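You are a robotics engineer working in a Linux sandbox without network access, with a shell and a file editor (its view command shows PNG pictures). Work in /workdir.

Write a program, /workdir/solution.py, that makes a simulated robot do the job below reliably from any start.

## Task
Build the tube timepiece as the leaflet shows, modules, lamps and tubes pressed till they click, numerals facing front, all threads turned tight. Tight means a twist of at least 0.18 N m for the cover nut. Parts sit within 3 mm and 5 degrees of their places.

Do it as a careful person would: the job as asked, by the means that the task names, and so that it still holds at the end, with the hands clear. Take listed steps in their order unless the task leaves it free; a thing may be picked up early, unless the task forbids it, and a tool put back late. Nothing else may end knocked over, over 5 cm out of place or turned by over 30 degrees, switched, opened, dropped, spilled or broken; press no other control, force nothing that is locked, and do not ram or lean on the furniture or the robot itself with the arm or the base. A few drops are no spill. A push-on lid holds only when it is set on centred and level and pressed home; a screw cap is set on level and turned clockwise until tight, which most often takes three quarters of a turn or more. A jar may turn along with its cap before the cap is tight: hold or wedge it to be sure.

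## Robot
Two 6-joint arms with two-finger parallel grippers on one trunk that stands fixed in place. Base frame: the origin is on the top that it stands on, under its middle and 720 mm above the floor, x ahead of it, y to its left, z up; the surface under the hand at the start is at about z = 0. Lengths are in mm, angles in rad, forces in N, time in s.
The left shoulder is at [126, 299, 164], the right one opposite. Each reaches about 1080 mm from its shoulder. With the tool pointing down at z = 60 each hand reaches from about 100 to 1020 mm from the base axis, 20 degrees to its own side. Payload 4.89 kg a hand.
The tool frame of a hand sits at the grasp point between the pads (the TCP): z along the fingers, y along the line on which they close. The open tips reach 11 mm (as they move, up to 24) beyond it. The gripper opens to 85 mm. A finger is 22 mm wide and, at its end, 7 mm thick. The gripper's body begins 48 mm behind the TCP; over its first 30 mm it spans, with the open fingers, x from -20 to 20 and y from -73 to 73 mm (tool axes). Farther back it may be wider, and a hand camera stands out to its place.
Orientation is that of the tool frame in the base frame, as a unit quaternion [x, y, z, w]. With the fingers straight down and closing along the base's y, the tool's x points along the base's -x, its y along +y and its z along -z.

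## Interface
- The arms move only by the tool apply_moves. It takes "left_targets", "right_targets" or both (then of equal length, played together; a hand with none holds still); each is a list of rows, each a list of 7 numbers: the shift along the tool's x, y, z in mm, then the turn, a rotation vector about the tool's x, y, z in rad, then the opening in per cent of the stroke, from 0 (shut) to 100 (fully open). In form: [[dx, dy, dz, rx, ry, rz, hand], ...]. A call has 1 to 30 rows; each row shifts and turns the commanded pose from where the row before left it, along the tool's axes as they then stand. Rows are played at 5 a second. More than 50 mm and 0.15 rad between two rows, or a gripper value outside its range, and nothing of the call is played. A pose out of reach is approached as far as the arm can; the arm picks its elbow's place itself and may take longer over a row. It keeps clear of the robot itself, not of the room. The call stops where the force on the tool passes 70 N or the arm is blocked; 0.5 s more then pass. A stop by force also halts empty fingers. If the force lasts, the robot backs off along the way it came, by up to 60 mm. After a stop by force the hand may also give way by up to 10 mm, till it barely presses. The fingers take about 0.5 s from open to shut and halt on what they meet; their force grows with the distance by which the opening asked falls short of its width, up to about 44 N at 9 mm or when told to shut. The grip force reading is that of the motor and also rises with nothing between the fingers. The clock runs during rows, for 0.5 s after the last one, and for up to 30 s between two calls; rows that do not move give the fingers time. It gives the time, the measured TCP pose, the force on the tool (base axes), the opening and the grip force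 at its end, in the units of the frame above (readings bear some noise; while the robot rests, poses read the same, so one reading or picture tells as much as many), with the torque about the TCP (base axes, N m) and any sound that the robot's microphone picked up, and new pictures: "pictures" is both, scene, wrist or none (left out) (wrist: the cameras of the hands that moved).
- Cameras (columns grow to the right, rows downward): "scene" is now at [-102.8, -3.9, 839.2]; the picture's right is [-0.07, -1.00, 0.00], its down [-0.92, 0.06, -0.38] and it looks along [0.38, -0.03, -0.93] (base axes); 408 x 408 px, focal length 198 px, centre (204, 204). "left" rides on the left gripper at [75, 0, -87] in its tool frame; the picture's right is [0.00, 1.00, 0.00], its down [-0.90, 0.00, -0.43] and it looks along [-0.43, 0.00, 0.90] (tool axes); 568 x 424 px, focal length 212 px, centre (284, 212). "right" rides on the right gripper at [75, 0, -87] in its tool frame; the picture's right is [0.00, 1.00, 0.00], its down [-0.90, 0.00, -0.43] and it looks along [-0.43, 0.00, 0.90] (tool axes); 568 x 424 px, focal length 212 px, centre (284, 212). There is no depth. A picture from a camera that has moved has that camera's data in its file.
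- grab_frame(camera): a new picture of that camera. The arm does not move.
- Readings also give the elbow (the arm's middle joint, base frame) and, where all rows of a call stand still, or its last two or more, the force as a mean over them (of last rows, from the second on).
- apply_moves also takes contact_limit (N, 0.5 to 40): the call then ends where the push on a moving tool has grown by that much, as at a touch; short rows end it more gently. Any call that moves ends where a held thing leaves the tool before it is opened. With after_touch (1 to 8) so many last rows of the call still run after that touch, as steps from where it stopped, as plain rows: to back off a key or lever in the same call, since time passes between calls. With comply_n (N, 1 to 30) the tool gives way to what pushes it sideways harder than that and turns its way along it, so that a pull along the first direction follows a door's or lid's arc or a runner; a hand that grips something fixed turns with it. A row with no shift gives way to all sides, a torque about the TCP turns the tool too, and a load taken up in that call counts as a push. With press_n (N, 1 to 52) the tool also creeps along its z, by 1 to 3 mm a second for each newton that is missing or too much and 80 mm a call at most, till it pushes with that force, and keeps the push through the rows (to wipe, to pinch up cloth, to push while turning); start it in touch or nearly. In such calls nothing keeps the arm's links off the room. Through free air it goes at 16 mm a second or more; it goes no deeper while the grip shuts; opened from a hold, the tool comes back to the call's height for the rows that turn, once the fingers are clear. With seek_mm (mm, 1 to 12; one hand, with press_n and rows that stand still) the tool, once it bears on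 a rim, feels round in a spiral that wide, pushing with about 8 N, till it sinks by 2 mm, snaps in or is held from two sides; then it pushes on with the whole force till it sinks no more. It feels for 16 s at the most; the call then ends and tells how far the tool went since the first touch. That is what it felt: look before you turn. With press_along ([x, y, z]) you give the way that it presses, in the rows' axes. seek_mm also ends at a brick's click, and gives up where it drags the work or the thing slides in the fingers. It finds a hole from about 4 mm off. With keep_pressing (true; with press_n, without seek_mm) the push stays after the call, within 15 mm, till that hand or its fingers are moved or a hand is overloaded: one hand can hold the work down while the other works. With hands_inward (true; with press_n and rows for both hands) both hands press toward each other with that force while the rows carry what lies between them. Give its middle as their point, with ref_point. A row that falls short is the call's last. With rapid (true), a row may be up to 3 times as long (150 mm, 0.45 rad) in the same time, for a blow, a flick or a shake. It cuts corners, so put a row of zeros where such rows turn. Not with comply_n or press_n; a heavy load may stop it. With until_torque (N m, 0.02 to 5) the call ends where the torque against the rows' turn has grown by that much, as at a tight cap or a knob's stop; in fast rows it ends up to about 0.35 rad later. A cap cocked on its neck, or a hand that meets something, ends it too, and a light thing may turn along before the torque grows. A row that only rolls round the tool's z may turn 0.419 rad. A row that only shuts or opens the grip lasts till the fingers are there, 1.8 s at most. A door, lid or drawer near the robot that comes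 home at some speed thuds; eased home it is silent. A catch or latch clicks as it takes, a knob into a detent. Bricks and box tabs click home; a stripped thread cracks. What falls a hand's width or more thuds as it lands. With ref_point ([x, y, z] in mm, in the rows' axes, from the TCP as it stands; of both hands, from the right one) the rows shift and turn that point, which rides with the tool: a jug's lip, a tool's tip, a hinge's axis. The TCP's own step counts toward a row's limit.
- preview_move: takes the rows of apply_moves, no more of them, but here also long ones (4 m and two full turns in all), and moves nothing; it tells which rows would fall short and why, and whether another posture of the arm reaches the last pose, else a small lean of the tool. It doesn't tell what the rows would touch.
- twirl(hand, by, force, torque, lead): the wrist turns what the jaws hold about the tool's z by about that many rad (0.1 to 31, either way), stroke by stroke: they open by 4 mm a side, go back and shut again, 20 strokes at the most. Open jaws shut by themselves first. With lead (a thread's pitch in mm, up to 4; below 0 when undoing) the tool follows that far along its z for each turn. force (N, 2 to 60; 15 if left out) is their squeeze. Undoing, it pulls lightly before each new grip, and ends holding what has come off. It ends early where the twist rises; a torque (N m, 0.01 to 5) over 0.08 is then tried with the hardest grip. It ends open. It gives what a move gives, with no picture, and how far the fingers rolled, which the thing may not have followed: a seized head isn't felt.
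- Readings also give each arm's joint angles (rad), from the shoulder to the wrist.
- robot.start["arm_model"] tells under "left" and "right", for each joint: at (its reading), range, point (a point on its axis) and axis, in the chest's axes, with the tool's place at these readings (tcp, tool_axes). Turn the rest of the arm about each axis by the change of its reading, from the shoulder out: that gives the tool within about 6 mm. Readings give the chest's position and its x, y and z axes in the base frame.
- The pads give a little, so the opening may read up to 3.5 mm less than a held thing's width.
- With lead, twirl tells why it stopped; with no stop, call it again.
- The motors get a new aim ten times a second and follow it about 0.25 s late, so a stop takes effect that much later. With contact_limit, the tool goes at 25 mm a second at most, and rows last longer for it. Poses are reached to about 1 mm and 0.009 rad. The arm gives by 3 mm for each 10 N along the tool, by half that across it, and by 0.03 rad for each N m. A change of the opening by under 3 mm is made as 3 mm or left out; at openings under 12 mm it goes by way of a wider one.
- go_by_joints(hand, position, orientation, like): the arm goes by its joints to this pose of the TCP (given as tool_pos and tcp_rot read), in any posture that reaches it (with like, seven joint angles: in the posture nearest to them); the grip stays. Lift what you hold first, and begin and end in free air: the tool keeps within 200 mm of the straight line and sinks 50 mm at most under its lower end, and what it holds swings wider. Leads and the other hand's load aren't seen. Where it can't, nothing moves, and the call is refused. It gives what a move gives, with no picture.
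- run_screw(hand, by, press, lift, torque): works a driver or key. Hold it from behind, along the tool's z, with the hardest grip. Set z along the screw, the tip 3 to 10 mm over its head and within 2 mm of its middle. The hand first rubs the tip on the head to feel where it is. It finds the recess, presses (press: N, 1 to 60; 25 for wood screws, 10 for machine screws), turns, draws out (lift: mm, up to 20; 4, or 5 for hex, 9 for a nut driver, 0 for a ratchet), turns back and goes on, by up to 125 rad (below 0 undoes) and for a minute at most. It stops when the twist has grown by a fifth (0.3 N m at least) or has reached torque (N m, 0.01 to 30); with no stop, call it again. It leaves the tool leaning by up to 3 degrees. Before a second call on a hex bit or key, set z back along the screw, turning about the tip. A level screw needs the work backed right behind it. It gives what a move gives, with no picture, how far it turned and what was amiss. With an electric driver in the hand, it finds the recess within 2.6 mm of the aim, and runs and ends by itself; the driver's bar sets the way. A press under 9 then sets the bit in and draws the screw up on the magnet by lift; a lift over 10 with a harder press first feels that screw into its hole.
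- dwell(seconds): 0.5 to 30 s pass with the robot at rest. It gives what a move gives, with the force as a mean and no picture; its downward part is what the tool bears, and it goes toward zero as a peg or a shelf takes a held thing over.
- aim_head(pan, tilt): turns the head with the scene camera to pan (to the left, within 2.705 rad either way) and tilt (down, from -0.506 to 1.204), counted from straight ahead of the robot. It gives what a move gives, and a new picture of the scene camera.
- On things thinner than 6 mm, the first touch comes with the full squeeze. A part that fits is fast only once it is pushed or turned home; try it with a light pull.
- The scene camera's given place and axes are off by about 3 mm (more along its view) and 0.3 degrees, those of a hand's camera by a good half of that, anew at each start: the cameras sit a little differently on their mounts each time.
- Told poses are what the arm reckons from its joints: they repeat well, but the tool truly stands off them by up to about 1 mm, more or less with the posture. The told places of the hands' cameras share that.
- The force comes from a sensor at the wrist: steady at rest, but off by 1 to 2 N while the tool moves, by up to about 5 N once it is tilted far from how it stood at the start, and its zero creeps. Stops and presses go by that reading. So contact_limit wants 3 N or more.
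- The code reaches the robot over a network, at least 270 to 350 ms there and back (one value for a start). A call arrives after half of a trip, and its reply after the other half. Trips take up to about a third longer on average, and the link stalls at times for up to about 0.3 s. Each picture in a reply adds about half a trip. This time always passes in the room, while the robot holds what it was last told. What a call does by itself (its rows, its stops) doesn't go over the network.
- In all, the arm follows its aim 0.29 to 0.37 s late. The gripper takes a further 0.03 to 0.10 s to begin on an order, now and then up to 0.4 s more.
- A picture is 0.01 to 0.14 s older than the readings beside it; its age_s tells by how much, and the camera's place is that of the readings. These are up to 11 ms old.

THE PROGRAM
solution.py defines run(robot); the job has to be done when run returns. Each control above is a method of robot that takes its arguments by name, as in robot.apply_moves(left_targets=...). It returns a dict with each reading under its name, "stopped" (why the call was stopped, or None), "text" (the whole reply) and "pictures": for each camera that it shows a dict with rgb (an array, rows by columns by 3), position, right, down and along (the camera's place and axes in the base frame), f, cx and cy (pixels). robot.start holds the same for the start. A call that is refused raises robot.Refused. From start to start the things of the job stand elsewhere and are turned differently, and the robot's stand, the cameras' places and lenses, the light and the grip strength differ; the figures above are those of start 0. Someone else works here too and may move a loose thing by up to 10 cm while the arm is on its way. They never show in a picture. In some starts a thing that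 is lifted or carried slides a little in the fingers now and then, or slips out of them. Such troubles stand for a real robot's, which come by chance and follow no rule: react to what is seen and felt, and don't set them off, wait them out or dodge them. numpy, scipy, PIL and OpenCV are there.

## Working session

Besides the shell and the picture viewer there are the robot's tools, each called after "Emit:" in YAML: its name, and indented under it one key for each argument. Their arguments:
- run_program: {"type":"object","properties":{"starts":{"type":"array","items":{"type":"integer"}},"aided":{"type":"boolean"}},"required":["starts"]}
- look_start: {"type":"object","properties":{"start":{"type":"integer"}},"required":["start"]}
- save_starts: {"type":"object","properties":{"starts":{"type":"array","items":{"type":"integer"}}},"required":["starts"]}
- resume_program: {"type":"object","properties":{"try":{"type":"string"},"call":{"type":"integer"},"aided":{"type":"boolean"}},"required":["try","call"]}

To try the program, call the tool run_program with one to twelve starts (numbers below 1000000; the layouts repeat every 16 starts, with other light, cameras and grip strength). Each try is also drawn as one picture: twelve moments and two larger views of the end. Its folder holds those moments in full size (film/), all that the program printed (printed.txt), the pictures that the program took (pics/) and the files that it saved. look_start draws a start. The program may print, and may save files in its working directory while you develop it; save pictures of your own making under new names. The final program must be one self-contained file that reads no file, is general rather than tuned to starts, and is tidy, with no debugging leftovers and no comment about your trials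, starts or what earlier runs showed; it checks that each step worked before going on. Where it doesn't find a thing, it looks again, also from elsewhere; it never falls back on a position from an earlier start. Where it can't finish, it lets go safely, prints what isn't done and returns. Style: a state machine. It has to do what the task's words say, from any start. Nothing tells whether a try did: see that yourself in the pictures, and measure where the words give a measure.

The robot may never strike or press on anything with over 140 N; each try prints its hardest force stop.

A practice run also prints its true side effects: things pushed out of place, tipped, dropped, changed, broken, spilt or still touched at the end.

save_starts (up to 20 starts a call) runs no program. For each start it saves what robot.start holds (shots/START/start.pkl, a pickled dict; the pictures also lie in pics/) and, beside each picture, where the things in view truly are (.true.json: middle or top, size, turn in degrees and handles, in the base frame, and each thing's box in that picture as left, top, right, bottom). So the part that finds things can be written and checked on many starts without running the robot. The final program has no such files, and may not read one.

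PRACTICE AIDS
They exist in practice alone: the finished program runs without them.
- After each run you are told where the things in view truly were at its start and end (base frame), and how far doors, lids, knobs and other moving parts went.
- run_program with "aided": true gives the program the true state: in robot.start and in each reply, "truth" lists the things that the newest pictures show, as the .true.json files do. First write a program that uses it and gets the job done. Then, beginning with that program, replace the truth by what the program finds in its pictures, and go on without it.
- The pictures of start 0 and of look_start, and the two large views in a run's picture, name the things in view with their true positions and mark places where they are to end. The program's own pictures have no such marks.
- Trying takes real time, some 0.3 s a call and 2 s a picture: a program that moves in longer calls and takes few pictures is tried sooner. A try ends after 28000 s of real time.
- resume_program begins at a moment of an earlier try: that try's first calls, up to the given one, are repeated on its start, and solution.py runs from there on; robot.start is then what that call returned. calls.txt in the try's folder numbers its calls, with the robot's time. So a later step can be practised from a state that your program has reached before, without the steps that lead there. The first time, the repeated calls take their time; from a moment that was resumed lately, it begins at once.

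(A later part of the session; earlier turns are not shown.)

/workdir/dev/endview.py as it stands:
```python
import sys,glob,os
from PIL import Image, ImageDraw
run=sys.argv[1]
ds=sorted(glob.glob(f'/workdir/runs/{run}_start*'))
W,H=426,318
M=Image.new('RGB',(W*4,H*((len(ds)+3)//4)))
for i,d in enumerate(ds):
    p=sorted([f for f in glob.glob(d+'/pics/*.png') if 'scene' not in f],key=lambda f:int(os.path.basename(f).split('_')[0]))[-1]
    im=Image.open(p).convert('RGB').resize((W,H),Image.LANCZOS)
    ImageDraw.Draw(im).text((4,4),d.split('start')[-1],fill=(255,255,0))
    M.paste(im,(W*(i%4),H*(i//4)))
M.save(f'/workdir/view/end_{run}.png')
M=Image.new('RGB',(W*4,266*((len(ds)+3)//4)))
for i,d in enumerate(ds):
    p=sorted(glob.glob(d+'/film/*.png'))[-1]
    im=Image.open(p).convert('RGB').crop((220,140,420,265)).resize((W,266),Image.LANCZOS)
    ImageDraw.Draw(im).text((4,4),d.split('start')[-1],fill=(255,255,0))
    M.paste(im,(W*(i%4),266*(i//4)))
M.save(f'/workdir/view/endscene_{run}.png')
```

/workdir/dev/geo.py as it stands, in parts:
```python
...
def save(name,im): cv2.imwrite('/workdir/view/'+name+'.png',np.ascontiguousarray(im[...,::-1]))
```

View /workdir/view/a.png

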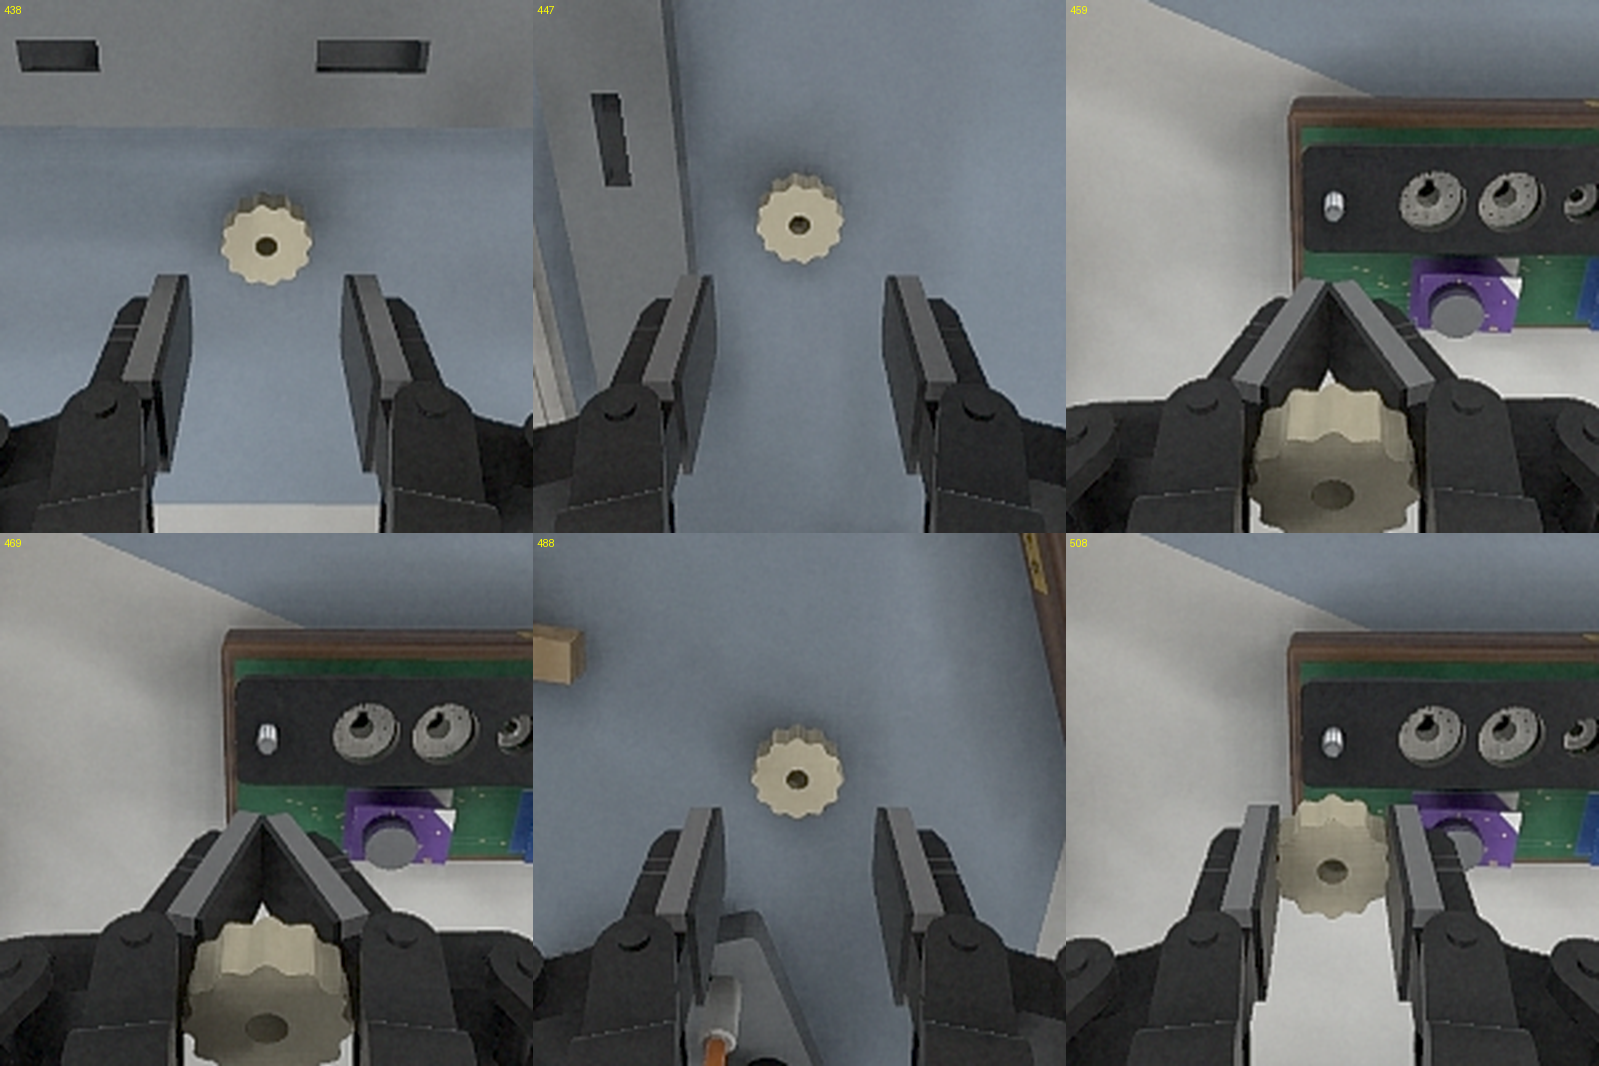

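Emit:
run_program:
  starts: [312,313,314,315,316,317,318,319,320,321,322,323]

```text
start 312: the program ran to its end; ended at 1748 s after 856 calls; force stops 0; side effects: none; picture: runs/074_start312/film.png
truly, at the start (base frame, mm): clock plinth middle [142.0, 33.0, 26.0], turned 102.0 degrees; clock cover middle [332.0, 13.0, 14.0], turned -87.0 degrees; supply module middle [355.0, -483.0, 13.0], turned -69.0 degrees; controller module middle [348.0, -360.0, 16.0], turned -86.0 degrees; timekeeper module middle [320.0, -234.0, 8.0], turned -134.0 degrees; cover nut middle [271.0, -322.0, 8.0], turned 87.0 degrees; digit tube middle [279.0, 373.0, 39.0], turned -85.0 degrees; digit tube middle [331.0, 378.0, 39.0], turned -50.0 degrees; digit tube middle [284.0, 323.0, 39.0], turned -105.0 degrees; digit tube middle [335.0, 328.0, 39.0], turned -75.0 degrees; digit tube middle [288.0, 273.0, 39.0], turned -125.0 degrees; digit tube middle [340.0, 278.0, 39.0], turned -70.0 degrees; dot lamp middle [293.0, 224.0, 29.0], turned -85.0 degrees; dot lamp middle [344.0, 228.0, 29.0], turned -85.0 degrees; leaflet middle [491.0, 345.0, 133.0], turned 90.0 degrees; leaflet middle [489.0, -100.0, 133.0], turned -90.0 degrees
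truly, at the end (base frame, mm): clock plinth middle [139.0, 32.0, 26.0], turned 101.0 degrees; clock cover middle [158.0, 35.0, 42.0], turned 101.0 degrees; supply module middle [130.0, -47.0, 39.0], turned 101.0 degrees; controller module middle [116.0, 27.0, 38.0], turned 101.0 degrees; timekeeper module middle [103.0, 96.0, 38.0], turned 100.0 degrees; cover nut middle [135.0, 153.0, 51.0], turned -9.0 degrees; digit tube middle [141.0, 122.0, 62.0], turned 102.0 degrees; digit tube middle [160.0, 22.0, 62.0], turned 101.0 degrees; digit tube middle [156.0, 48.0, 62.0], turned 102.0 degrees; digit tube middle [146.0, 96.0, 62.0], turned 102.0 degrees; dot lamp middle [151.0, 72.0, 52.0], turned -103.0 degrees

start 313: the program ran to its end; ended at 1621 s after 823 calls; force stops 0; side effects: none; picture: runs/074_start313/film.png
truly, at the start (base frame, mm): clock plinth middle [171.0, -100.0, 26.0], turned 63.0 degrees; clock cover middle [402.0, 20.0, 14.0], turned -90.0 degrees; supply module middle [405.0, -338.0, 17.0], turned -90.0 degrees; controller module middle [405.0, -268.0, 16.0], turned -90.0 degrees; timekeeper module middle [405.0, -190.0, 16.0], turned -90.0 degrees; cover nut middle [349.0, -331.0, 8.0], turned -14.0 degrees; leaflet middle [539.0, -50.0, 133.0], turned -90.0 degrees; hood nut middle [725.0, 296.0, 125.0], turned 90.0 degrees; leaflet middle [541.0, 395.0, 133.0], turned 90.0 degrees; inlet hood middle [725.0, 230.0, 127.0], turned 90.0 degrees; fleece cassette middle [725.0, 230.0, 100.0], turned 90.0 degrees; new cassette middle [725.0, 230.0, 80.0], turned 90.0 degrees; hood nut middle [725.0, 164.0, 125.0], turned 90.0 degrees; carbon cassette middle [725.0, 230.0, 60.0], turned 90.0 degrees; yellow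 scrap tray middle [725.0, 470.0, 13.0], turned 90.0 degrees; clogged cassette middle [725.0, 5.0, 10.0], turned 90.0 degrees
truly, at the end (base frame, mm): clock plinth middle [170.0, -99.0, 26.0], turned 63.0 degrees; clock cover middle [187.0, -108.0, 42.0], turned 63.0 degrees; supply module middle [114.0, -155.0, 39.0], turned 63.0 degrees; controller module middle [149.0, -88.0, 38.0], turned 63.0 degrees; timekeeper module middle [181.0, -26.0, 38.0], turned 62.0 degrees; cover nut middle [242.0, -2.0, 51.0], turned 16.0 degrees; digit tube middle [228.0, -30.0, 62.0], turned 63.0 degrees; digit tube middle [216.0, -53.0, 62.0], turned 63.0 degrees; digit tube middle [147.0, -186.0, 62.0], turned 63.0 degrees; digit tube middle [181.0, -120.0, 62.0], turned 64.0 degrees; digit tube middle [159.0, -163.0, 62.0], turned 63.0 degrees; digit tube middle [193.0, -97.0, 62.0], turned 65.0 degrees; dot lamp middle [170.0, -141.0, 52.0], turned 106.0 degrees; dot lamp middle [204.0, -75.0, 52.0], turned -133.0 degrees

start 314: the program ran to its end; ended at 1682 s after 824 calls; force stops 0; side effects: none; picture: runs/074_start314/film.png
truly, at the start (base frame, mm): clock plinth middle [174.0, 244.0, 26.0], turned 7.0 degrees; cover spacer middle [246.0, 517.0, 6.0], turned 153.0 degrees; cover spacer middle [141.0, 485.0, 6.0], turned 94.0 degrees; clock cover middle [331.0, 553.0, 14.0], turned -83.0 degrees; supply module middle [355.0, 112.0, 17.0], turned -90.0 degrees; controller module middle [355.0, 182.0, 16.0], turned -90.0 degrees; timekeeper module middle [355.0, 260.0, 16.0], turned -90.0 degrees; cover nut middle [36.0, 105.0, 8.0], turned -36.0 degrees; digit tube middle [201.0, 836.0, 39.0], turned -115.0 degrees; digit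 tube middle [248.0, 814.0, 39.0], turned -80.0 degrees; digit tube middle [179.0, 791.0, 39.0], turned -135.0 degrees; digit tube middle [226.0, 769.0, 39.0], turned -105.0 degrees; digit tube middle [158.0, 746.0, 39.0], turned -155.0 degrees; digit tube middle [205.0, 724.0, 39.0], turned -100.0 degrees; dot lamp middle [184.0, 679.0, 29.0], turned -115.0 degrees; leaflet middle [491.0, -40.0, 133.0], turned 90.0 degrees
truly, at the end (base frame, mm): clock plinth middle [175.0, 244.0, 26.0], turned 7.0 degrees; clock cover middle [177.0, 225.0, 42.0], turned -173.0 degrees; supply module middle [98.0, 258.0, 39.0], turned 7.0 degrees; controller module middle [172.0, 267.0, 38.0], turned 8.0 degrees; timekeeper module middle [241.0, 276.0, 38.0], turned 7.0 degrees; cover nut middle [58.0, 209.0, 51.0], turned -4.0 degrees; digit tube middle [190.0, 226.0, 62.0], turned 9.0 degrees; digit tube middle [90.0, 213.0, 62.0], turned 8.0 degrees; digit tube middle [116.0, 217.0, 62.0], turned 7.0 degrees; digit tube middle [164.0, 223.0, 62.0], turned 9.0 degrees; dot lamp middle [214.0, 230.0, 52.0], turned 132.0 degrees; dot lamp middle [140.0, 220.0, 52.0], turned 73.0 degrees

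start 315: the program ran to its end; ended at 1666 s after 806 calls; force stops 0; side effects: none; picture: runs/074_start315/film.png
truly, at the start (base frame, mm): clock plinth middle [191.0, 155.0, 26.0], turned 77.0 degrees; cover spacer middle [339.0, -219.0, 6.0], turned 66.0 degrees; clock cover middle [352.0, -6.0, 14.0], turned -112.0 degrees; supply module middle [407.0, -372.0, 17.0], turned -89.0 degrees; controller module middle [407.0, -302.0, 16.0], turned -89.0 degrees; timekeeper module middle [406.0, -224.0, 16.0], turned -89.0 degrees; digit tube middle [310.0, 405.0, 39.0], turned -84.0 degrees; digit tube middle [361.0, 410.0, 39.0], turned -49.0 degrees; digit tube middle [315.0, 355.0, 39.0], turned -104.0 degrees; digit tube middle [367.0, 361.0, 39.0], turned -74.0 degrees; digit tube middle [321.0, 305.0, 39.0], turned -124.0 degrees; digit tube middle [373.0, 311.0, 39.0], turned -69.0 degrees; dot lamp middle [327.0, 256.0, 29.0], turned -84.0 degrees; dot lamp middle [326.0, 161.0, 6.0], turned -133.0 degrees; leaflet middle [539.0, -50.0, 133.0], turned -90.0 degrees; cover rest middle [352.0, -6.0, 6.0], turned -112.0 degrees
truly, at the end (base frame, mm): clock plinth middle [188.0, 155.0, 26.0], turned 77.0 degrees; clock cover middle [207.0, 151.0, 42.0], turned 77.0 degrees; supply module middle [148.0, 87.0, 39.0], turned 77.0 degrees; controller module middle [165.0, 160.0, 38.0], turned 78.0 degrees; timekeeper module middle [180.0, 229.0, 38.0], turned 78.0 degrees; cover nut middle [233.0, 268.0, 51.0], turned 74.0 degrees; digit tube middle [204.0, 138.0, 62.0], turned 78.0 degrees; digit tube middle [226.0, 237.0, 62.0], turned 78.0 degrees; digit tube middle [210.0, 163.0, 62.0], turned 79.0 degrees; digit tube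 middle [220.0, 211.0, 62.0], turned 79.0 degrees; dot lamp middle [215.0, 187.0, 52.0], turned -146.0 degrees

start 316: the program ran to its end; ended at 1588 s after 813 calls; force stops 0; side effects: none; picture: runs/074_start316/film.png
truly, at the start (base frame, mm): clock plinth middle [147.0, 9.0, 26.0], turned -85.0 degrees; cover spacer middle [236.0, 187.0, 6.0], turned -174.0 degrees; cover spacer middle [225.0, -178.0, 6.0], turned 113.0 degrees; clock cover middle [369.0, 82.0, 14.0], turned -80.0 degrees; supply module middle [384.0, -365.0, 17.0], turned -88.0 degrees; controller module middle [381.0, -295.0, 16.0], turned -88.0 degrees; timekeeper module middle [398.0, -89.0, 9.0], turned 1.0 degrees; cover nut middle [290.0, -349.0, 8.0], turned 164.0 degrees; cover nut middle [220.0, -393.0, 8.0], turned 145.0 degrees; digit tube middle [266.0, 397.0, 39.0], turned -66.0 degrees; digit tube middle [313.0, 418.0, 39.0], turned -31.0 degrees; digit tube middle [286.0, 351.0, 39.0], turned -86.0 degrees; digit tube middle [334.0, 373.0, 39.0], turned -56.0 degrees; digit tube middle [307.0, 306.0, 39.0], turned -106.0 degrees; digit tube middle [354.0, 327.0, 39.0], turned -51.0 degrees; dot lamp middle [327.0, 260.0, 29.0], turned -66.0 degrees
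truly, at the end (base frame, mm): clock plinth middle [148.0, 11.0, 26.0], turned -86.0 degrees; clock cover middle [129.0, 9.0, 42.0], turned -86.0 degrees; supply module middle [167.0, 88.0, 39.0], turned -86.0 degrees; controller module middle [172.0, 13.0, 38.0], turned -86.0 degrees; timekeeper module middle [177.0, -57.0, 38.0], turned -86.0 degrees; dot lamp middle [127.0, 47.0, 52.0], turned -32.0 degrees; dot lamp middle [132.0, -28.0, 52.0], turned 86.0 degrees
take: the fingers did not close on the spacer

start 317: the program ran to its end; ended at 1584 s after 781 calls; force stops 0; side effects: none; picture: runs/074_start317/film.png
truly, at the start (base frame, mm): clock plinth middle [215.0, 108.0, 26.0], turned 76.0 degrees; cover spacer middle [230.0, -297.0, 6.0], turned 19.0 degrees; cover spacer middle [368.0, -450.0, 6.0], turned 128.0 degrees; clock cover middle [367.0, 43.0, 14.0], turned -87.0 degrees; supply module middle [322.0, -306.0, 17.0], turned -98.0 degrees; controller module middle [332.0, -237.0, 16.0], turned -98.0 degrees; timekeeper module middle [343.0, -160.0, 16.0], turned -98.0 degrees; cover nut middle [212.0, -222.0, 8.0], turned 79.0 degrees; cover nut middle [190.0, -373.0, 8.0], turned 4.0 degrees; digit tube middle [334.0, 367.0, 39.0], turned -86.0 degrees; digit tube middle [386.0, 371.0, 39.0], turned -51.0 degrees; digit tube middle [338.0, 317.0, 39.0], turned -106.0 degrees; digit tube middle [389.0, 321.0, 39.0], turned -76.0 degrees; digit tube middle [341.0, 267.0, 39.0], turned -126.0 degrees; digit tube middle [393.0, 271.0, 39.0], turned -71.0 degrees; dot lamp middle [344.0, 218.0, 29.0], turned -86.0 degrees
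truly, at the end (base frame, mm): clock plinth middle [215.0, 108.0, 26.0], turned 76.0 degrees; clock cover middle [233.0, 103.0, 42.0], turned 76.0 degrees; supply module middle [173.0, 41.0, 39.0], turned 76.0 degrees; controller module middle [191.0, 114.0, 38.0], turned 76.0 degrees; timekeeper module middle [208.0, 182.0, 38.0], turned 76.0 degrees; cover nut middle [262.0, 219.0, 51.0], turned 95.0 degrees; digit tube middle [230.0, 90.0, 62.0], turned 76.0 degrees; digit tube middle [254.0, 188.0, 62.0], turned 75.0 degrees; digit tube middle [236.0, 116.0, 62.0], turned 77.0 degrees; digit tube middle [248.0, 163.0, 62.0], turned 76.0 degrees; dot lamp middle [242.0, 139.0, 52.0], turned -129.0 degrees

start 318: the program ran to its end; ended at 1458 s after 740 calls; force stops 0; side effects: none; picture: runs/074_start318/film.png
truly, at the start (base frame, mm): clock plinth middle [195.0, 20.0, 26.0], turned -49.0 degrees; cover spacer middle [297.0, -150.0, 6.0], turned 85.0 degrees; cover spacer middle [279.0, -225.0, 6.0], turned -149.0 degrees; clock cover middle [375.0, 70.0, 14.0], turned -85.0 degrees; supply module middle [336.0, -449.0, 10.0], turned -116.0 degrees; controller module middle [405.0, -268.0, 16.0], turned -90.0 degrees; timekeeper module middle [385.0, -93.0, 9.0], turned -175.0 degrees; cover nut middle [344.0, -203.0, 8.0], turned -36.0 degrees; cover nut middle [115.0, -148.0, 8.0], turned -62.0 degrees; digit tube middle [284.0, 413.0, 39.0], turned -90.0 degrees; digit tube middle [336.0, 413.0, 39.0], turned -55.0 degrees; digit tube middle [284.0, 363.0, 39.0], turned -110.0 degrees; digit tube middle [336.0, 363.0, 39.0], turned -80.0 degrees; digit tube middle [284.0, 313.0, 39.0], turned -130.0 degrees; digit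 tube middle [336.0, 313.0, 39.0], turned -75.0 degrees; dot lamp middle [284.0, 263.0, 29.0], turned -90.0 degrees
truly, at the end (base frame, mm): clock plinth middle [194.0, 22.0, 26.0], turned -50.0 degrees; cover spacer middle [102.0, 101.0, 34.0], turned -93.0 degrees; clock cover middle [180.0, 10.0, 42.0], turned -50.0 degrees; supply module middle [164.0, 94.0, 39.0], turned -50.0 degrees; controller module middle [212.0, 37.0, 38.0], turned -49.0 degrees; timekeeper module middle [258.0, -16.0, 38.0], turned -50.0 degrees; cover nut middle [257.0, -82.0, 51.0], turned -56.0 degrees; cover nut middle [102.0, 101.0, 51.0], turned -66.0 degrees; digit tube middle [123.0, 76.0, 62.0], turned -48.0 degrees; digit tube middle [171.0, 19.0, 62.0], turned -50.0 degrees; digit tube middle [237.0, -58.0, 62.0], turned -49.0 degrees; digit tube middle [188.0, -1.0, 62.0], turned -48.0 degrees; digit tube middle [139.0, 56.0, 62.0], turned -49.0 degrees; digit tube middle [220.0, -38.0, 62.0], turned -49.0 degrees; dot lamp middle [155.0, 38.0, 52.0], turned -20.0 degrees; dot lamp middle [204.0, -19.0, 52.0], turned 100.0 degrees

start 319: the program ran to its end; ended at 1659 s after 822 calls; force stops 0; side effects: none; picture: runs/074_start319/film.png
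truly, at the start (base frame, mm): clock plinth middle [186.0, -70.0, 26.0], turned -74.0 degrees; clock cover middle [336.0, 17.0, 14.0], turned -80.0 degrees; supply module middle [350.0, -469.0, 10.0], turned -90.0 degrees; controller module middle [331.0, -317.0, 16.0], turned -98.0 degrees; timekeeper module middle [341.0, -240.0, 16.0], turned -98.0 degrees; cover nut middle [143.0, -272.0, 8.0], turned -164.0 degrees; digit tube middle [237.0, 375.0, 39.0], turned -120.0 degrees; digit tube middle [282.0, 349.0, 39.0], turned -85.0 degrees; digit tube middle [257.0, 306.0, 39.0], turned -110.0 degrees; digit tube middle [232.0, 263.0, 39.0], turned -105.0 degrees; leaflet middle [508.0, -99.0, 133.0], turned -91.0 degrees; leaflet middle [491.0, 345.0, 133.0], turned 90.0 degrees; hood nut middle [675.0, 114.0, 125.0], turned 90.0 degrees; hood nut middle [675.0, 246.0, 125.0], turned 90.0 degrees; cover rest middle [336.0, 17.0, 6.0], turned -80.0 degrees; clogged cassette middle [675.0, -45.0, 10.0], turned 90.0 degrees
truly, at the end (base frame, mm): clock plinth middle [185.0, -70.0, 26.0], turned -74.0 degrees; clock cover middle [166.0, -76.0, 42.0], turned 106.0 degrees; supply module middle [188.0, 9.0, 39.0], turned -74.0 degrees; controller module middle [208.0, -63.0, 38.0], turned -74.0 degrees; timekeeper module middle [227.0, -131.0, 38.0], turned -73.0 degrees; cover nut middle [199.0, -190.0, 51.0], turned -126.0 degrees; cover nut middle [134.0, 41.0, 51.0], turned 16.0 degrees; digit tube middle [163.0, -62.0, 62.0], turned -73.0 degrees; digit tube middle [183.0, -134.0, 62.0], turned -73.0 degrees; digit tube middle [170.0, -87.0, 62.0], turned -74.0 degrees; digit tube middle [143.0, 10.0, 62.0], turned -73.0 degrees; digit tube middle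 [190.0, -159.0, 62.0], turned -74.0 degrees; dot lamp middle [156.0, -39.0, 52.0], turned -74.0 degrees; dot lamp middle [177.0, -111.0, 52.0], turned 46.0 degrees

start 320: the program ran to its end; ended at 1616 s after 814 calls; force stops 0; side effects: none; picture: runs/074_start320/film.png
truly, at the start (base frame, mm): clock plinth middle [188.0, 87.0, 26.0], turned -124.0 degrees; cover spacer middle [312.0, -278.0, 6.0], turned 169.0 degrees; cover spacer middle [289.0, -324.0, 6.0], turned -17.0 degrees; clock cover middle [374.0, 40.0, 14.0], turned -92.0 degrees; controller module middle [405.0, -255.0, 16.0], turned -92.0 degrees; timekeeper module middle [408.0, -178.0, 16.0], turned -92.0 degrees; cover nut middle [242.0, -156.0, 8.0], turned -41.0 degrees; cover nut middle [310.0, -215.0, 8.0], turned 75.0 degrees; digit tube middle [307.0, 423.0, 39.0], turned -91.0 degrees; digit tube middle [359.0, 422.0, 39.0], turned -56.0 degrees; digit tube middle [306.0, 373.0, 39.0], turned -111.0 degrees; digit tube middle [358.0, 372.0, 39.0], turned -81.0 degrees; digit tube middle [305.0, 323.0, 39.0], turned -131.0 degrees; digit tube middle [357.0, 322.0, 39.0], turned -76.0 degrees; dot lamp middle [304.0, 273.0, 29.0], turned -91.0 degrees; dot lamp middle [356.0, 272.0, 29.0], turned -91.0 degrees
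truly, at the end (base frame, mm): clock plinth middle [186.0, 86.0, 26.0], turned -125.0 degrees; clock cover middle [170.0, 96.0, 42.0], turned 55.0 degrees; supply module middle [248.0, 134.0, 39.0], turned -125.0 degrees; controller module middle [206.0, 72.0, 38.0], turned -125.0 degrees; timekeeper module middle [165.0, 15.0, 38.0], turned -125.0 degrees; cover nut middle [102.0, -2.0, 51.0], turned 77.0 degrees; cover nut middle [239.0, 195.0, 51.0], turned 155.0 degrees; digit tube middle [135.0, 46.0, 62.0], turned -125.0 degrees; digit tube middle [120.0, 24.0, 62.0], turned -125.0 degrees; digit tube middle [163.0, 86.0, 62.0], turned -124.0 degrees; digit tube middle [178.0, 107.0, 62.0], turned -124.0 degrees; dot lamp middle [149.0, 66.0, 52.0], turned 24.0 degrees
bring: the right arm stopped short: stopped in row 30 (right hand): the held thing left the tool; the commanded pose is now the measured one

start 321: the program ran to its end; ended at 1734 s after 809 calls; force stops 0; side effects: none; picture: runs/074_start321/film.png
truly, at the start (base frame, mm): clock plinth middle [186.0, -1.0, 26.0], turned 123.0 degrees; clock cover middle [402.0, -30.0, 14.0], turned -90.0 degrees; controller module middle [332.0, -283.0, 16.0], turned -88.0 degrees; timekeeper module middle [329.0, -205.0, 16.0], turned -88.0 degrees; digit tube middle [336.0, 344.0, 39.0], turned -35.0 degrees; digit tube middle [353.0, 297.0, 39.0], turned -60.0 degrees; digit tube middle [370.0, 250.0, 39.0], turned -55.0 degrees; dot lamp middle [339.0, 185.0, 29.0], turned -70.0 degrees; dot lamp middle [388.0, 203.0, 29.0], turned -70.0 degrees; leaflet middle [541.0, 345.0, 133.0], turned 90.0 degrees; leaflet middle [555.0, -100.0, 133.0], turned -88.0 degrees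; hood nut middle [725.0, 246.0, 125.0], turned 90.0 degrees; yellow scrap tray middle [725.0, 420.0, 13.0], turned 90.0 degrees; inlet hood middle [725.0, 180.0, 127.0], turned 90.0 degrees; hood nut middle [725.0, 114.0, 125.0], turned 90.0 degrees; fleece cassette middle [725.0, 180.0, 100.0], turned 90.0 degrees
truly, at the end (base frame, mm): clock plinth middle [189.0, 4.0, 26.0], turned 121.0 degrees; clock cover middle [205.0, 13.0, 42.0], turned 121.0 degrees; supply module middle [207.0, -73.0, 39.0], turned 120.0 degrees; controller module middle [168.0, -9.0, 38.0], turned 122.0 degrees; timekeeper module middle [132.0, 51.0, 38.0], turned 121.0 degrees; digit tube middle [212.0, 2.0, 62.0], turned 121.0 degrees; digit tube middle [198.0, 24.0, 62.0], turned 123.0 degrees; digit tube middle [237.0, -40.0, 62.0], turned 122.0 degrees; digit tube middle [173.0, 66.0, 62.0], turned 121.0 degrees
bring: the nut does not show in the fingers
bring: the nut does not show in the fingers

start 322: the program ran to its end; ended at 1557 s after 785 calls; force stops 0; side effects: none; picture: runs/074_start322/film.png
truly, at the start (base frame, mm): clock plinth middle [166.0, 194.0, 26.0], turned -34.0 degrees; clock cover middle [369.0, 299.0, 14.0], turned -98.0 degrees; supply module middle [371.0, -239.0, 10.0], turned -2.0 degrees; controller module middle [385.0, -62.0, 16.0], turned -96.0 degrees; timekeeper module middle [393.0, 16.0, 16.0], turned -96.0 degrees; cover nut middle [338.0, 91.0, 8.0], turned 15.0 degrees; digit tube middle [241.0, 574.0, 39.0], turned -90.0 degrees; digit tube middle [293.0, 574.0, 39.0], turned -55.0 degrees; digit tube middle [241.0, 524.0, 39.0], turned -110.0 degrees; digit tube middle [293.0, 524.0, 39.0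], turned -80.0 degrees; digit tube middle [241.0, 474.0, 39.0], turned -130.0 degrees; digit tube middle [293.0, 474.0, 39.0], turned -75.0 degrees; dot lamp middle [241.0, 424.0, 29.0], turned -90.0 degrees; dot lamp middle [293.0, 424.0, 29.0], turned -90.0 degrees; leaflet middle [539.0, 150.0, 133.0], turned -90.0 degrees; module holder middle [386.0, -59.0, 7.0], turned -96.0 degrees
truly, at the end (base frame, mm): clock plinth middle [166.0, 195.0, 26.0], turned -34.0 degrees; clock cover middle [156.0, 179.0, 42.0], turned -34.0 degrees; supply module middle [117.0, 256.0, 39.0], turned -35.0 degrees; controller module middle [179.0, 215.0, 38.0], turned -33.0 degrees; timekeeper module middle [237.0, 175.0, 38.0], turned -34.0 degrees; cover nut middle [56.0, 246.0, 51.0], turned 103.0 degrees; digit tube middle [104.0, 213.0, 62.0], turned -33.0 degrees

start 323: the program ran to its end; ended at 1603 s after 778 calls; force stops 0; side effects: none; picture: runs/074_start323/film.png
truly, at the start (base frame, mm): clock plinth middle [220.0, 118.0, 26.0], turned 112.0 degrees; cover spacer middle [263.0, -60.0, 6.0], turned -37.0 degrees; clock cover middle [384.0, 94.0, 14.0], turned -98.0 degrees; supply module middle [405.0, -288.0, 17.0], turned -90.0 degrees; controller module middle [405.0, -218.0, 16.0], turned -90.0 degrees; timekeeper module middle [405.0, -140.0, 16.0], turned -90.0 degrees; cover nut middle [268.0, -101.0, 8.0], turned -23.0 degrees; cover nut middle [351.0, -192.0, 8.0], turned 67.0 degrees; digit tube middle [294.0, 445.0, 39.0], turned -74.0 degrees; digit tube middle [343.0, 460.0, 39.0], turned -39.0 degrees; digit tube middle [308.0, 397.0, 39.0], turned -94.0 degrees; digit tube middle [358.0, 412.0, 39.0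], turned -64.0 degrees; digit tube middle [322.0, 349.0, 39.0], turned -114.0 degrees; digit tube middle [372.0, 364.0, 39.0], turned -59.0 degrees; dot lamp middle [336.0, 302.0, 29.0], turned -74.0 degrees; dot lamp middle [386.0, 316.0, 29.0], turned -74.0 degrees
truly, at the end (base frame, mm): clock plinth middle [221.0, 118.0, 26.0], turned 112.0 degrees; clock cover middle [238.0, 124.0, 42.0], turned -68.0 degrees; supply module middle [227.0, 40.0, 39.0], turned 112.0 degrees; controller module middle [198.0, 109.0, 38.0], turned 112.0 degrees; timekeeper module middle [172.0, 174.0, 38.0], turned 113.0 degrees; cover nut middle [193.0, 236.0, 51.0], turned 75.0 degrees; digit tube middle [215.0, 183.0, 62.0], turned 112.0 degrees; digit tube middle [233.0, 137.0, 62.0], turned 113.0 degrees; digit tube middle [205.0, 207.0, 62.0], turned 113.0 degrees
```

```bash
cd /workdir; cmp solution.py bak/final_c20.py && echo same; for d in runs/074_start*; do echo "== $d: $(cut -c1-120 $d/printed.txt | sort | uniq -c | tr '\n' ';')"; done; python3 dev/endview.py 074
```

```text
same
== runs/074_start312: 
== runs/074_start313: 
== runs/074_start314: 
== runs/074_start315: 
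== runs/074_start316:       1 take: the fingers did not close on the spacer;
== runs/074_start317: 
== runs/074_start318: 
== runs/074_start319: 
== runs/074_start320:       1 bring: the right arm stopped short: stopped in row 30 (right hand): the held thing left the tool; the commanded pose is ;
== runs/074_start321:       2 bring: the nut does not show in the fingers;
== runs/074_start322: 
== runs/074_start323: 
```

View /workdir/view/endscene_074.png

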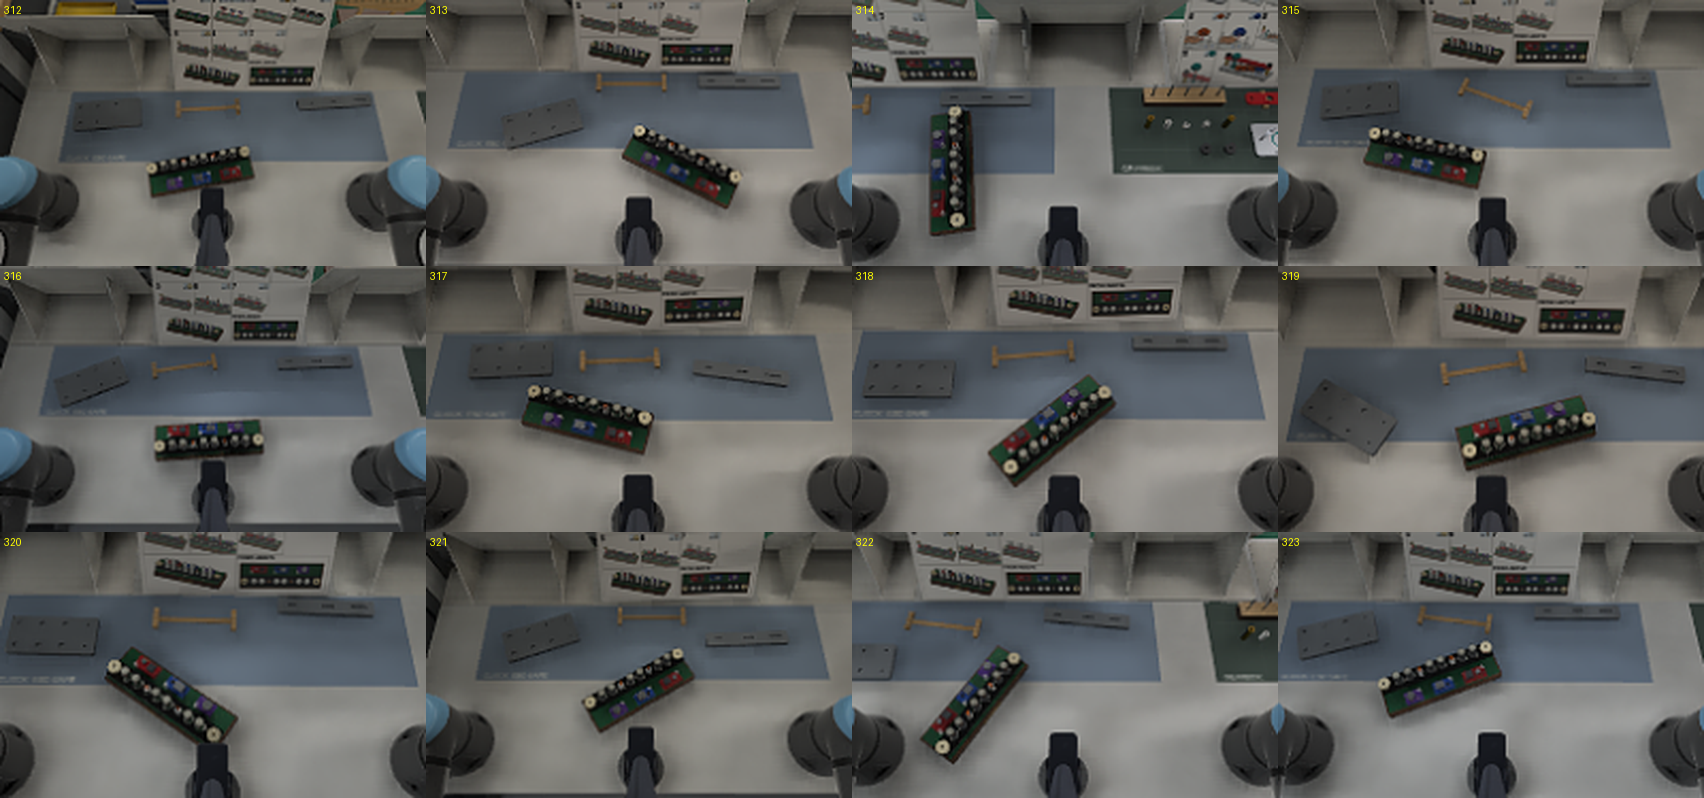

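```bash
cd /workdir && cmp solution.py bak/final_c20.py && echo same && wc -l solution.py && ls -d */ && ls -d */07[34]_* 2>/dev/null | head -30; cat dev/mont.py
```

```text
same
2557 solution.py
bak/
dev/
pics/
runs/
shots/
src/
start0/
view/
runs/073_start300
runs/073_start301
runs/073_start302
runs/073_start303
runs/073_start304
runs/073_start305
runs/073_start306
runs/073_start307
runs/073_start308
runs/073_start309
runs/073_start310
runs/073_start311
runs/074_start312
runs/074_start313
runs/074_start314
runs/074_start315
runs/074_start316
runs/074_start317
runs/074_start318
runs/074_start319
runs/074_start320
runs/074_start321
runs/074_start322
runs/074_start323
import sys,glob
from PIL import Image, ImageDraw
import numpy as np
d='/workdir/runs/'+sys.argv[1]; ns=sys.argv[2].split(','); box=eval(sys.argv[3]) if len(sys.argv)>3 else (0,0,568,424); cols=int(sys.argv[4]) if len(sys.argv)>4 else 4
W=1600//cols; H=W*(box[3]-box[1])//(box[2]-box[0])
M=Image.new('RGB',(W*cols,H*((len(ns)+cols-1)//cols)))
for i,n in enumerate(ns):
    f=[f for f in glob.glob(d+'/pics/%03d_*.png'%int(n)) if 'scene' not in f][0]
    a=(np.asarray(Image.open(f).convert('RGB').crop(box))/255.)**0.7*255
    im=Image.fromarray(a.astype('uint8')).resize((W,H),Image.LANCZOS); ImageDraw.Draw(im).text((4,4),n,fill=(255,255,0)); M.paste(im,(W*(i%cols),H*(i//cols)))
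M.save('/workdir/view/a.png')
```

```bash
cd /workdir && for s in 316 320 321; do echo "== $s"; cat runs/074_start$s/printed.txt | cut -c1-200 | head -60; ls runs/074_start$s/pics | grep -c png; done; echo; sed -n 1,12p runs/074_start320/calls.txt | cut -c1-220
```

```text
== 316
take: the fingers did not close on the spacer
117
== 320
bring: the right arm stopped short: stopped in row 30 (right hand): the held thing left the tool; the commanded pose is now the measured one
117
== 321
bring: the nut does not show in the fingers
bring: the nut does not show in the fingers
109

1 1.2 s aim_head
2 3.6 s apply_moves
3 4.2 s preview_move
4 11.2 s apply_moves
5 13.5 s apply_moves
6 16.1 s apply_moves
7 16.5 s preview_move
8 23.5 s apply_moves
9 26.0 s apply_moves
10 27.3 s aim_head
11 28.6 s preview_move
12 35.6 s apply_moves
```

```bash
cd /workdir && grep -n -i -B6 -A12 "left the tool\|stopped" runs/074_start320/calls.txt | cut -c1-200 | head -60; ls runs/074_start320; ls runs/074_start320/pics | grep png | tr '\n' ' '; echo; cat runs/074_start320/pics/010_*.json | head -40; echo; ls runs/074_start316/pics | grep png | tr '\n' ' '; echo; ls runs/074_start321/pics | grep png | tr '\n' ' '
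```

```text
calls.txt
film
film.png
pics
printed.txt
solution.py
000_left.png 000_right.png 000_scene.png 001_scene.png 013_scene.png 019_left.png 024_left.png 030_left.png 035_left.png 040_left.png 045_left.png 055_right.png 061_right.png 066_right.png 071_right.png 076_right.png 081_right.png 086_right.png 091_right.png 095_right.png 100_right.png 105_right.png 110_right.png 117_right.png 133_right.png 138_right.png 142_right.png 147_right.png 152_right.png 165_right.png 168_right.png 183_right.png 187_right.png 192_right.png 203_right.png 207_right.png 210_right.png 223_right.png 227_right.png 233_right.png 243_right.png 247_right.png 250_right.png 253_right.png 269_right.png 275_right.png 285_left.png 295_left.png 298_left.png 302_left.png 313_left.png 318_left.png 322_left.png 328_left.png 340_left.png 343_left.png 354_left.png 358_left.png 362_left.png 372_right.png 383_right.png 386_right.png 397_right.png 401_right.png 406_right.png 411_right.png 421_right.png 424_right.png 431_right.png 434_right.png 486_right.png 491_right.png 495_right.png 500_right.png 510_right.png 513_right.png 520_right.png 523_right.png 577_right.png 581_right.png 585_right.png 590_right.png 601_right.png 604_right.png 607_right.png 618_right.png 622_right.png 627_right.png 638_right.png 641_right.png 652_right.png 657_right.png 667_right.png 671_right.png 687_right.png 692_right.png 702_right.png 705_right.png 709_right.png 725_right.png 730_right.png 740_right.png 743_right.png 760_right.png 765_right.png 775_right.png 778_right.png 795_right.png 804_left.png 814_left.png 817_left.png 820_left.png 839_left.png 844_left.png 854_left.png 857_left.png 860_left.png 

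000_left.png 000_right.png 000_scene.png 001_scene.png 012_scene.png 019_left.png 024_left.png 029_left.png 034_left.png 039_left.png 044_left.png 054_right.png 060_right.png 064_right.png 070_right.png 075_right.png 079_right.png 084_right.png 089_right.png 094_right.png 108_right.png 111_right.png 114_right.png 129_right.png 134_right.png 139_right.png 150_right.png 154_right.png 157_right.png 171_right.png 176_right.png 181_right.png 192_right.png 195_right.png 198_right.png 213_right.png 217_right.png 224_right.png 236_right.png 240_right.png 244_right.png 249_right.png 253_right.png 258_right.png 269_right.png 272_right.png 275_right.png 287_right.png 292_right.png 296_right.png 308_left.png 319_left.png 322_left.png 325_left.png 337_left.png 341_left.png 345_left.png 350_left.png 361_left.png 364_left.png 376_left.png 380_left.png 384_left.png 389_left.png 401_left.png 404_left.png 410_left.png 414_left.png 465_left.png 470_left.png 474_left.png 480_left.png 490_left.png 494_left.png 500_left.png 553_left.png 557_left.png 561_left.png 571_right.png 581_right.png 584_right.png 587_right.png 599_right.png 603_right.png 614_left.png 624_left.png 627_left.png 645_right.png 650_right.png 660_right.png 663_right.png 679_right.png 685_right.png 695_right.png 698_right.png 701_right.png 704_right.png 721_right.png 726_right.png 736_right.png 739_right.png 742_right.png 758_right.png 764_right.png 774_right.png 777_right.png 780_right.png 796_right.png 801_right.png 813_right.png 816_right.png 819_right.png 835_right.png 840_right.png 851_right.png 854_right.png 857_right.png 
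000_left.png 000_right.png 000_scene.png 001_scene.png 013_scene.png 020_left.png 025_left.png 030_left.png 035_left.png 040_left.png 045_left.png 056_right.png 061_right.png 066_right.png 071_right.png 076_right.png 081_right.png 086_right.png 091_right.png 096_right.png 108_right.png 112_right.png 127_right.png 131_right.png 137_right.png 148_right.png 152_right.png 155_right.png 169_right.png 174_right.png 179_right.png 190_right.png 194_right.png 209_right.png 213_right.png 219_right.png 229_right.png 233_right.png 246_right.png 250_right.png 254_right.png 260_right.png 270_right.png 273_right.png 285_right.png 290_right.png 294_right.png 299_right.png 310_right.png 313_right.png 324_right.png 333_left.png 337_left.png 342_left.png 354_left.png 360_left.png 365_left.png 371_left.png 385_left.png 389_left.png 394_left.png 405_left.png 408_left.png 414_left.png 417_left.png 420_left.png 472_left.png 476_left.png 480_left.png 487_left.png 497_left.png 500_left.png 506_left.png 559_left.png 563_left.png 567_left.png 577_right.png 587_right.png 590_right.png 601_right.png 605_right.png 618_left.png 628_left.png 631_left.png 648_right.png 653_right.png 663_right.png 666_right.png 670_right.png 686_right.png 695_left.png 706_left.png 709_left.png 725_left.png 737_right.png 747_right.png 750_right.png 766_right.png 771_right.png 783_right.png 786_right.png 802_right.png 807_right.png 817_right.png 821_right.png 837_right.png 842_right.png 852_right.png 855_right.png cat: 'runs/074_start320/pics/010_*.json': No such file or directory
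```

```bash
cd /workdir && cat > dev/sheet_all.py <<'EOF'
import sys,glob
from PIL import Image, ImageDraw
import numpy as np
d='/workdir/runs/'+sys.argv[1]; a0,a1=int(sys.argv[2]),int(sys.argv[3]); out=sys.argv[4]
fs=[f for f in sorted(glob.glob(d+'/pics/*.png')) if 'scene' not in f and a0<=int(f.split('/')[-1][:3])<=a1]
box=(164,120,404,340); cols=10; W=190; H=W*220//240
M=Image.new('RGB',(W*cols,H*((len(fs)+cols-1)//cols)))
for i,f in enumerate(fs):
    a=(np.asarray(Image.open(f).convert('RGB').crop(box))/255.)**0.7*255
    im=Image.fromarray(a.astype('uint8')).resize((W,H),Image.LANCZOS); ImageDraw.Draw(im).text((4,4),f.split('/')[-1][:3],fill=(255,255,0)); M.paste(im,(W*(i%cols),H*(i//cols)))
M.save(out)
EOF
python3 dev/sheet_all.py 074_start320 0 120 view/s320.png; python3 dev/sheet_all.py 074_start316 0 60 view/s316.png; python3 dev/sheet_all.py 074_start321 20 75 view/s321.png
```

```text
(no output)
```

```bash
cd /workdir && python3 dev/sheet_all.py 074_start320 100 900 view/s320.png; python3 dev/sheet_all.py 074_start316 190 345 view/s316.png; python3 dev/sheet_all.py 074_start321 320 570 view/s321.png; grep -n "def bring" -A48 solution.py | cut -c1-150
```

```text
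2260:    def bring(self):
2261-        """Carries the part over its place."""
2262-        try:
2263-            self.cell.go(self.arm.hand, self.over(HOVER), self.over(0))
2264-        except Blocked:
2265-            self.patience -= 4
2266-            return self.plan_anew
2267-        if not self.host:
2268-            return self.set_down
2269-        self.look_past_load(from_afar=True)
2270-        if self.host.touched:
2271-            return self.review
2272-        return self.align if distance(self.over(HOVER), self.arm.aim) < 6 else self.bring
2273-
2274-    def set_down(self):
2275-        """Lowers the part till it stands on the spare spot."""
2276-        if not self.arm.feel(self.over(8), 5, 4):
2277-            self.arm.feel(shifted(self.arm.aim, -16 * Z))
2278-        return self.release
2279-
2280-    def align(self):
2281-        """Holds the part just over its socket, and corrects the hand until one picture shows the two in line.
2282-
2283-        After a miss it aims a little to the side. A nut is first aimed beside its stud, to learn the stud's height.
2284-        """
2285-        arm, kind = self.arm, self.thing.kind
2286-        offsets = [4 * arm.aim[:3, 1]] * (kind is NUT) + PECKS
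2287-        if self.pecks >= len(offsets):
2288-            raise Trouble(f'the {kind.name} does not go in')
2289-        offset, ends = offsets[self.pecks], np.outer((1, -1), X) * (kind.radius - 10) * (kind.period > 0)
2290-        for attempt in range(4):
2291-            tool = self.over(kind.entry + 5, offset)
2292-            if attempt and np.allclose(tool, arm.aim, atol=0.004):
2293-                break
2294-            if arm.feel(tool, 6, 8):
2295-                raise Trouble(f'the {kind.name} met something above its seat')
2296-            arm.settle(tool)
2297-            self.look_past_load()
2298-            miss = np.abs(carry(arm.measured @ self.chart.held, ends) - carry(self.place, ends) - offset)[:, :2].max()
2299-            if miss > 6 or self.host.touched:
2300-                return self.bring
2301-            if miss < 0.4 + 0.1 * attempt + 0.6 * (kind is COVER or kind is NUT and not self.pecks):
2302-                break
2303-        return self.set_in
2304-
2305-    def set_in(self):
2306-        """Lowers the part till it touches and tries whether it is in. The socket's rim tells its true height."""
2307-        arm, chart, kind = self.arm, self.chart, self.thing.kind
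2308-        arm.heard, above, self.free_force, self.host.touched = [], arm.aim, arm.force[2], True
```

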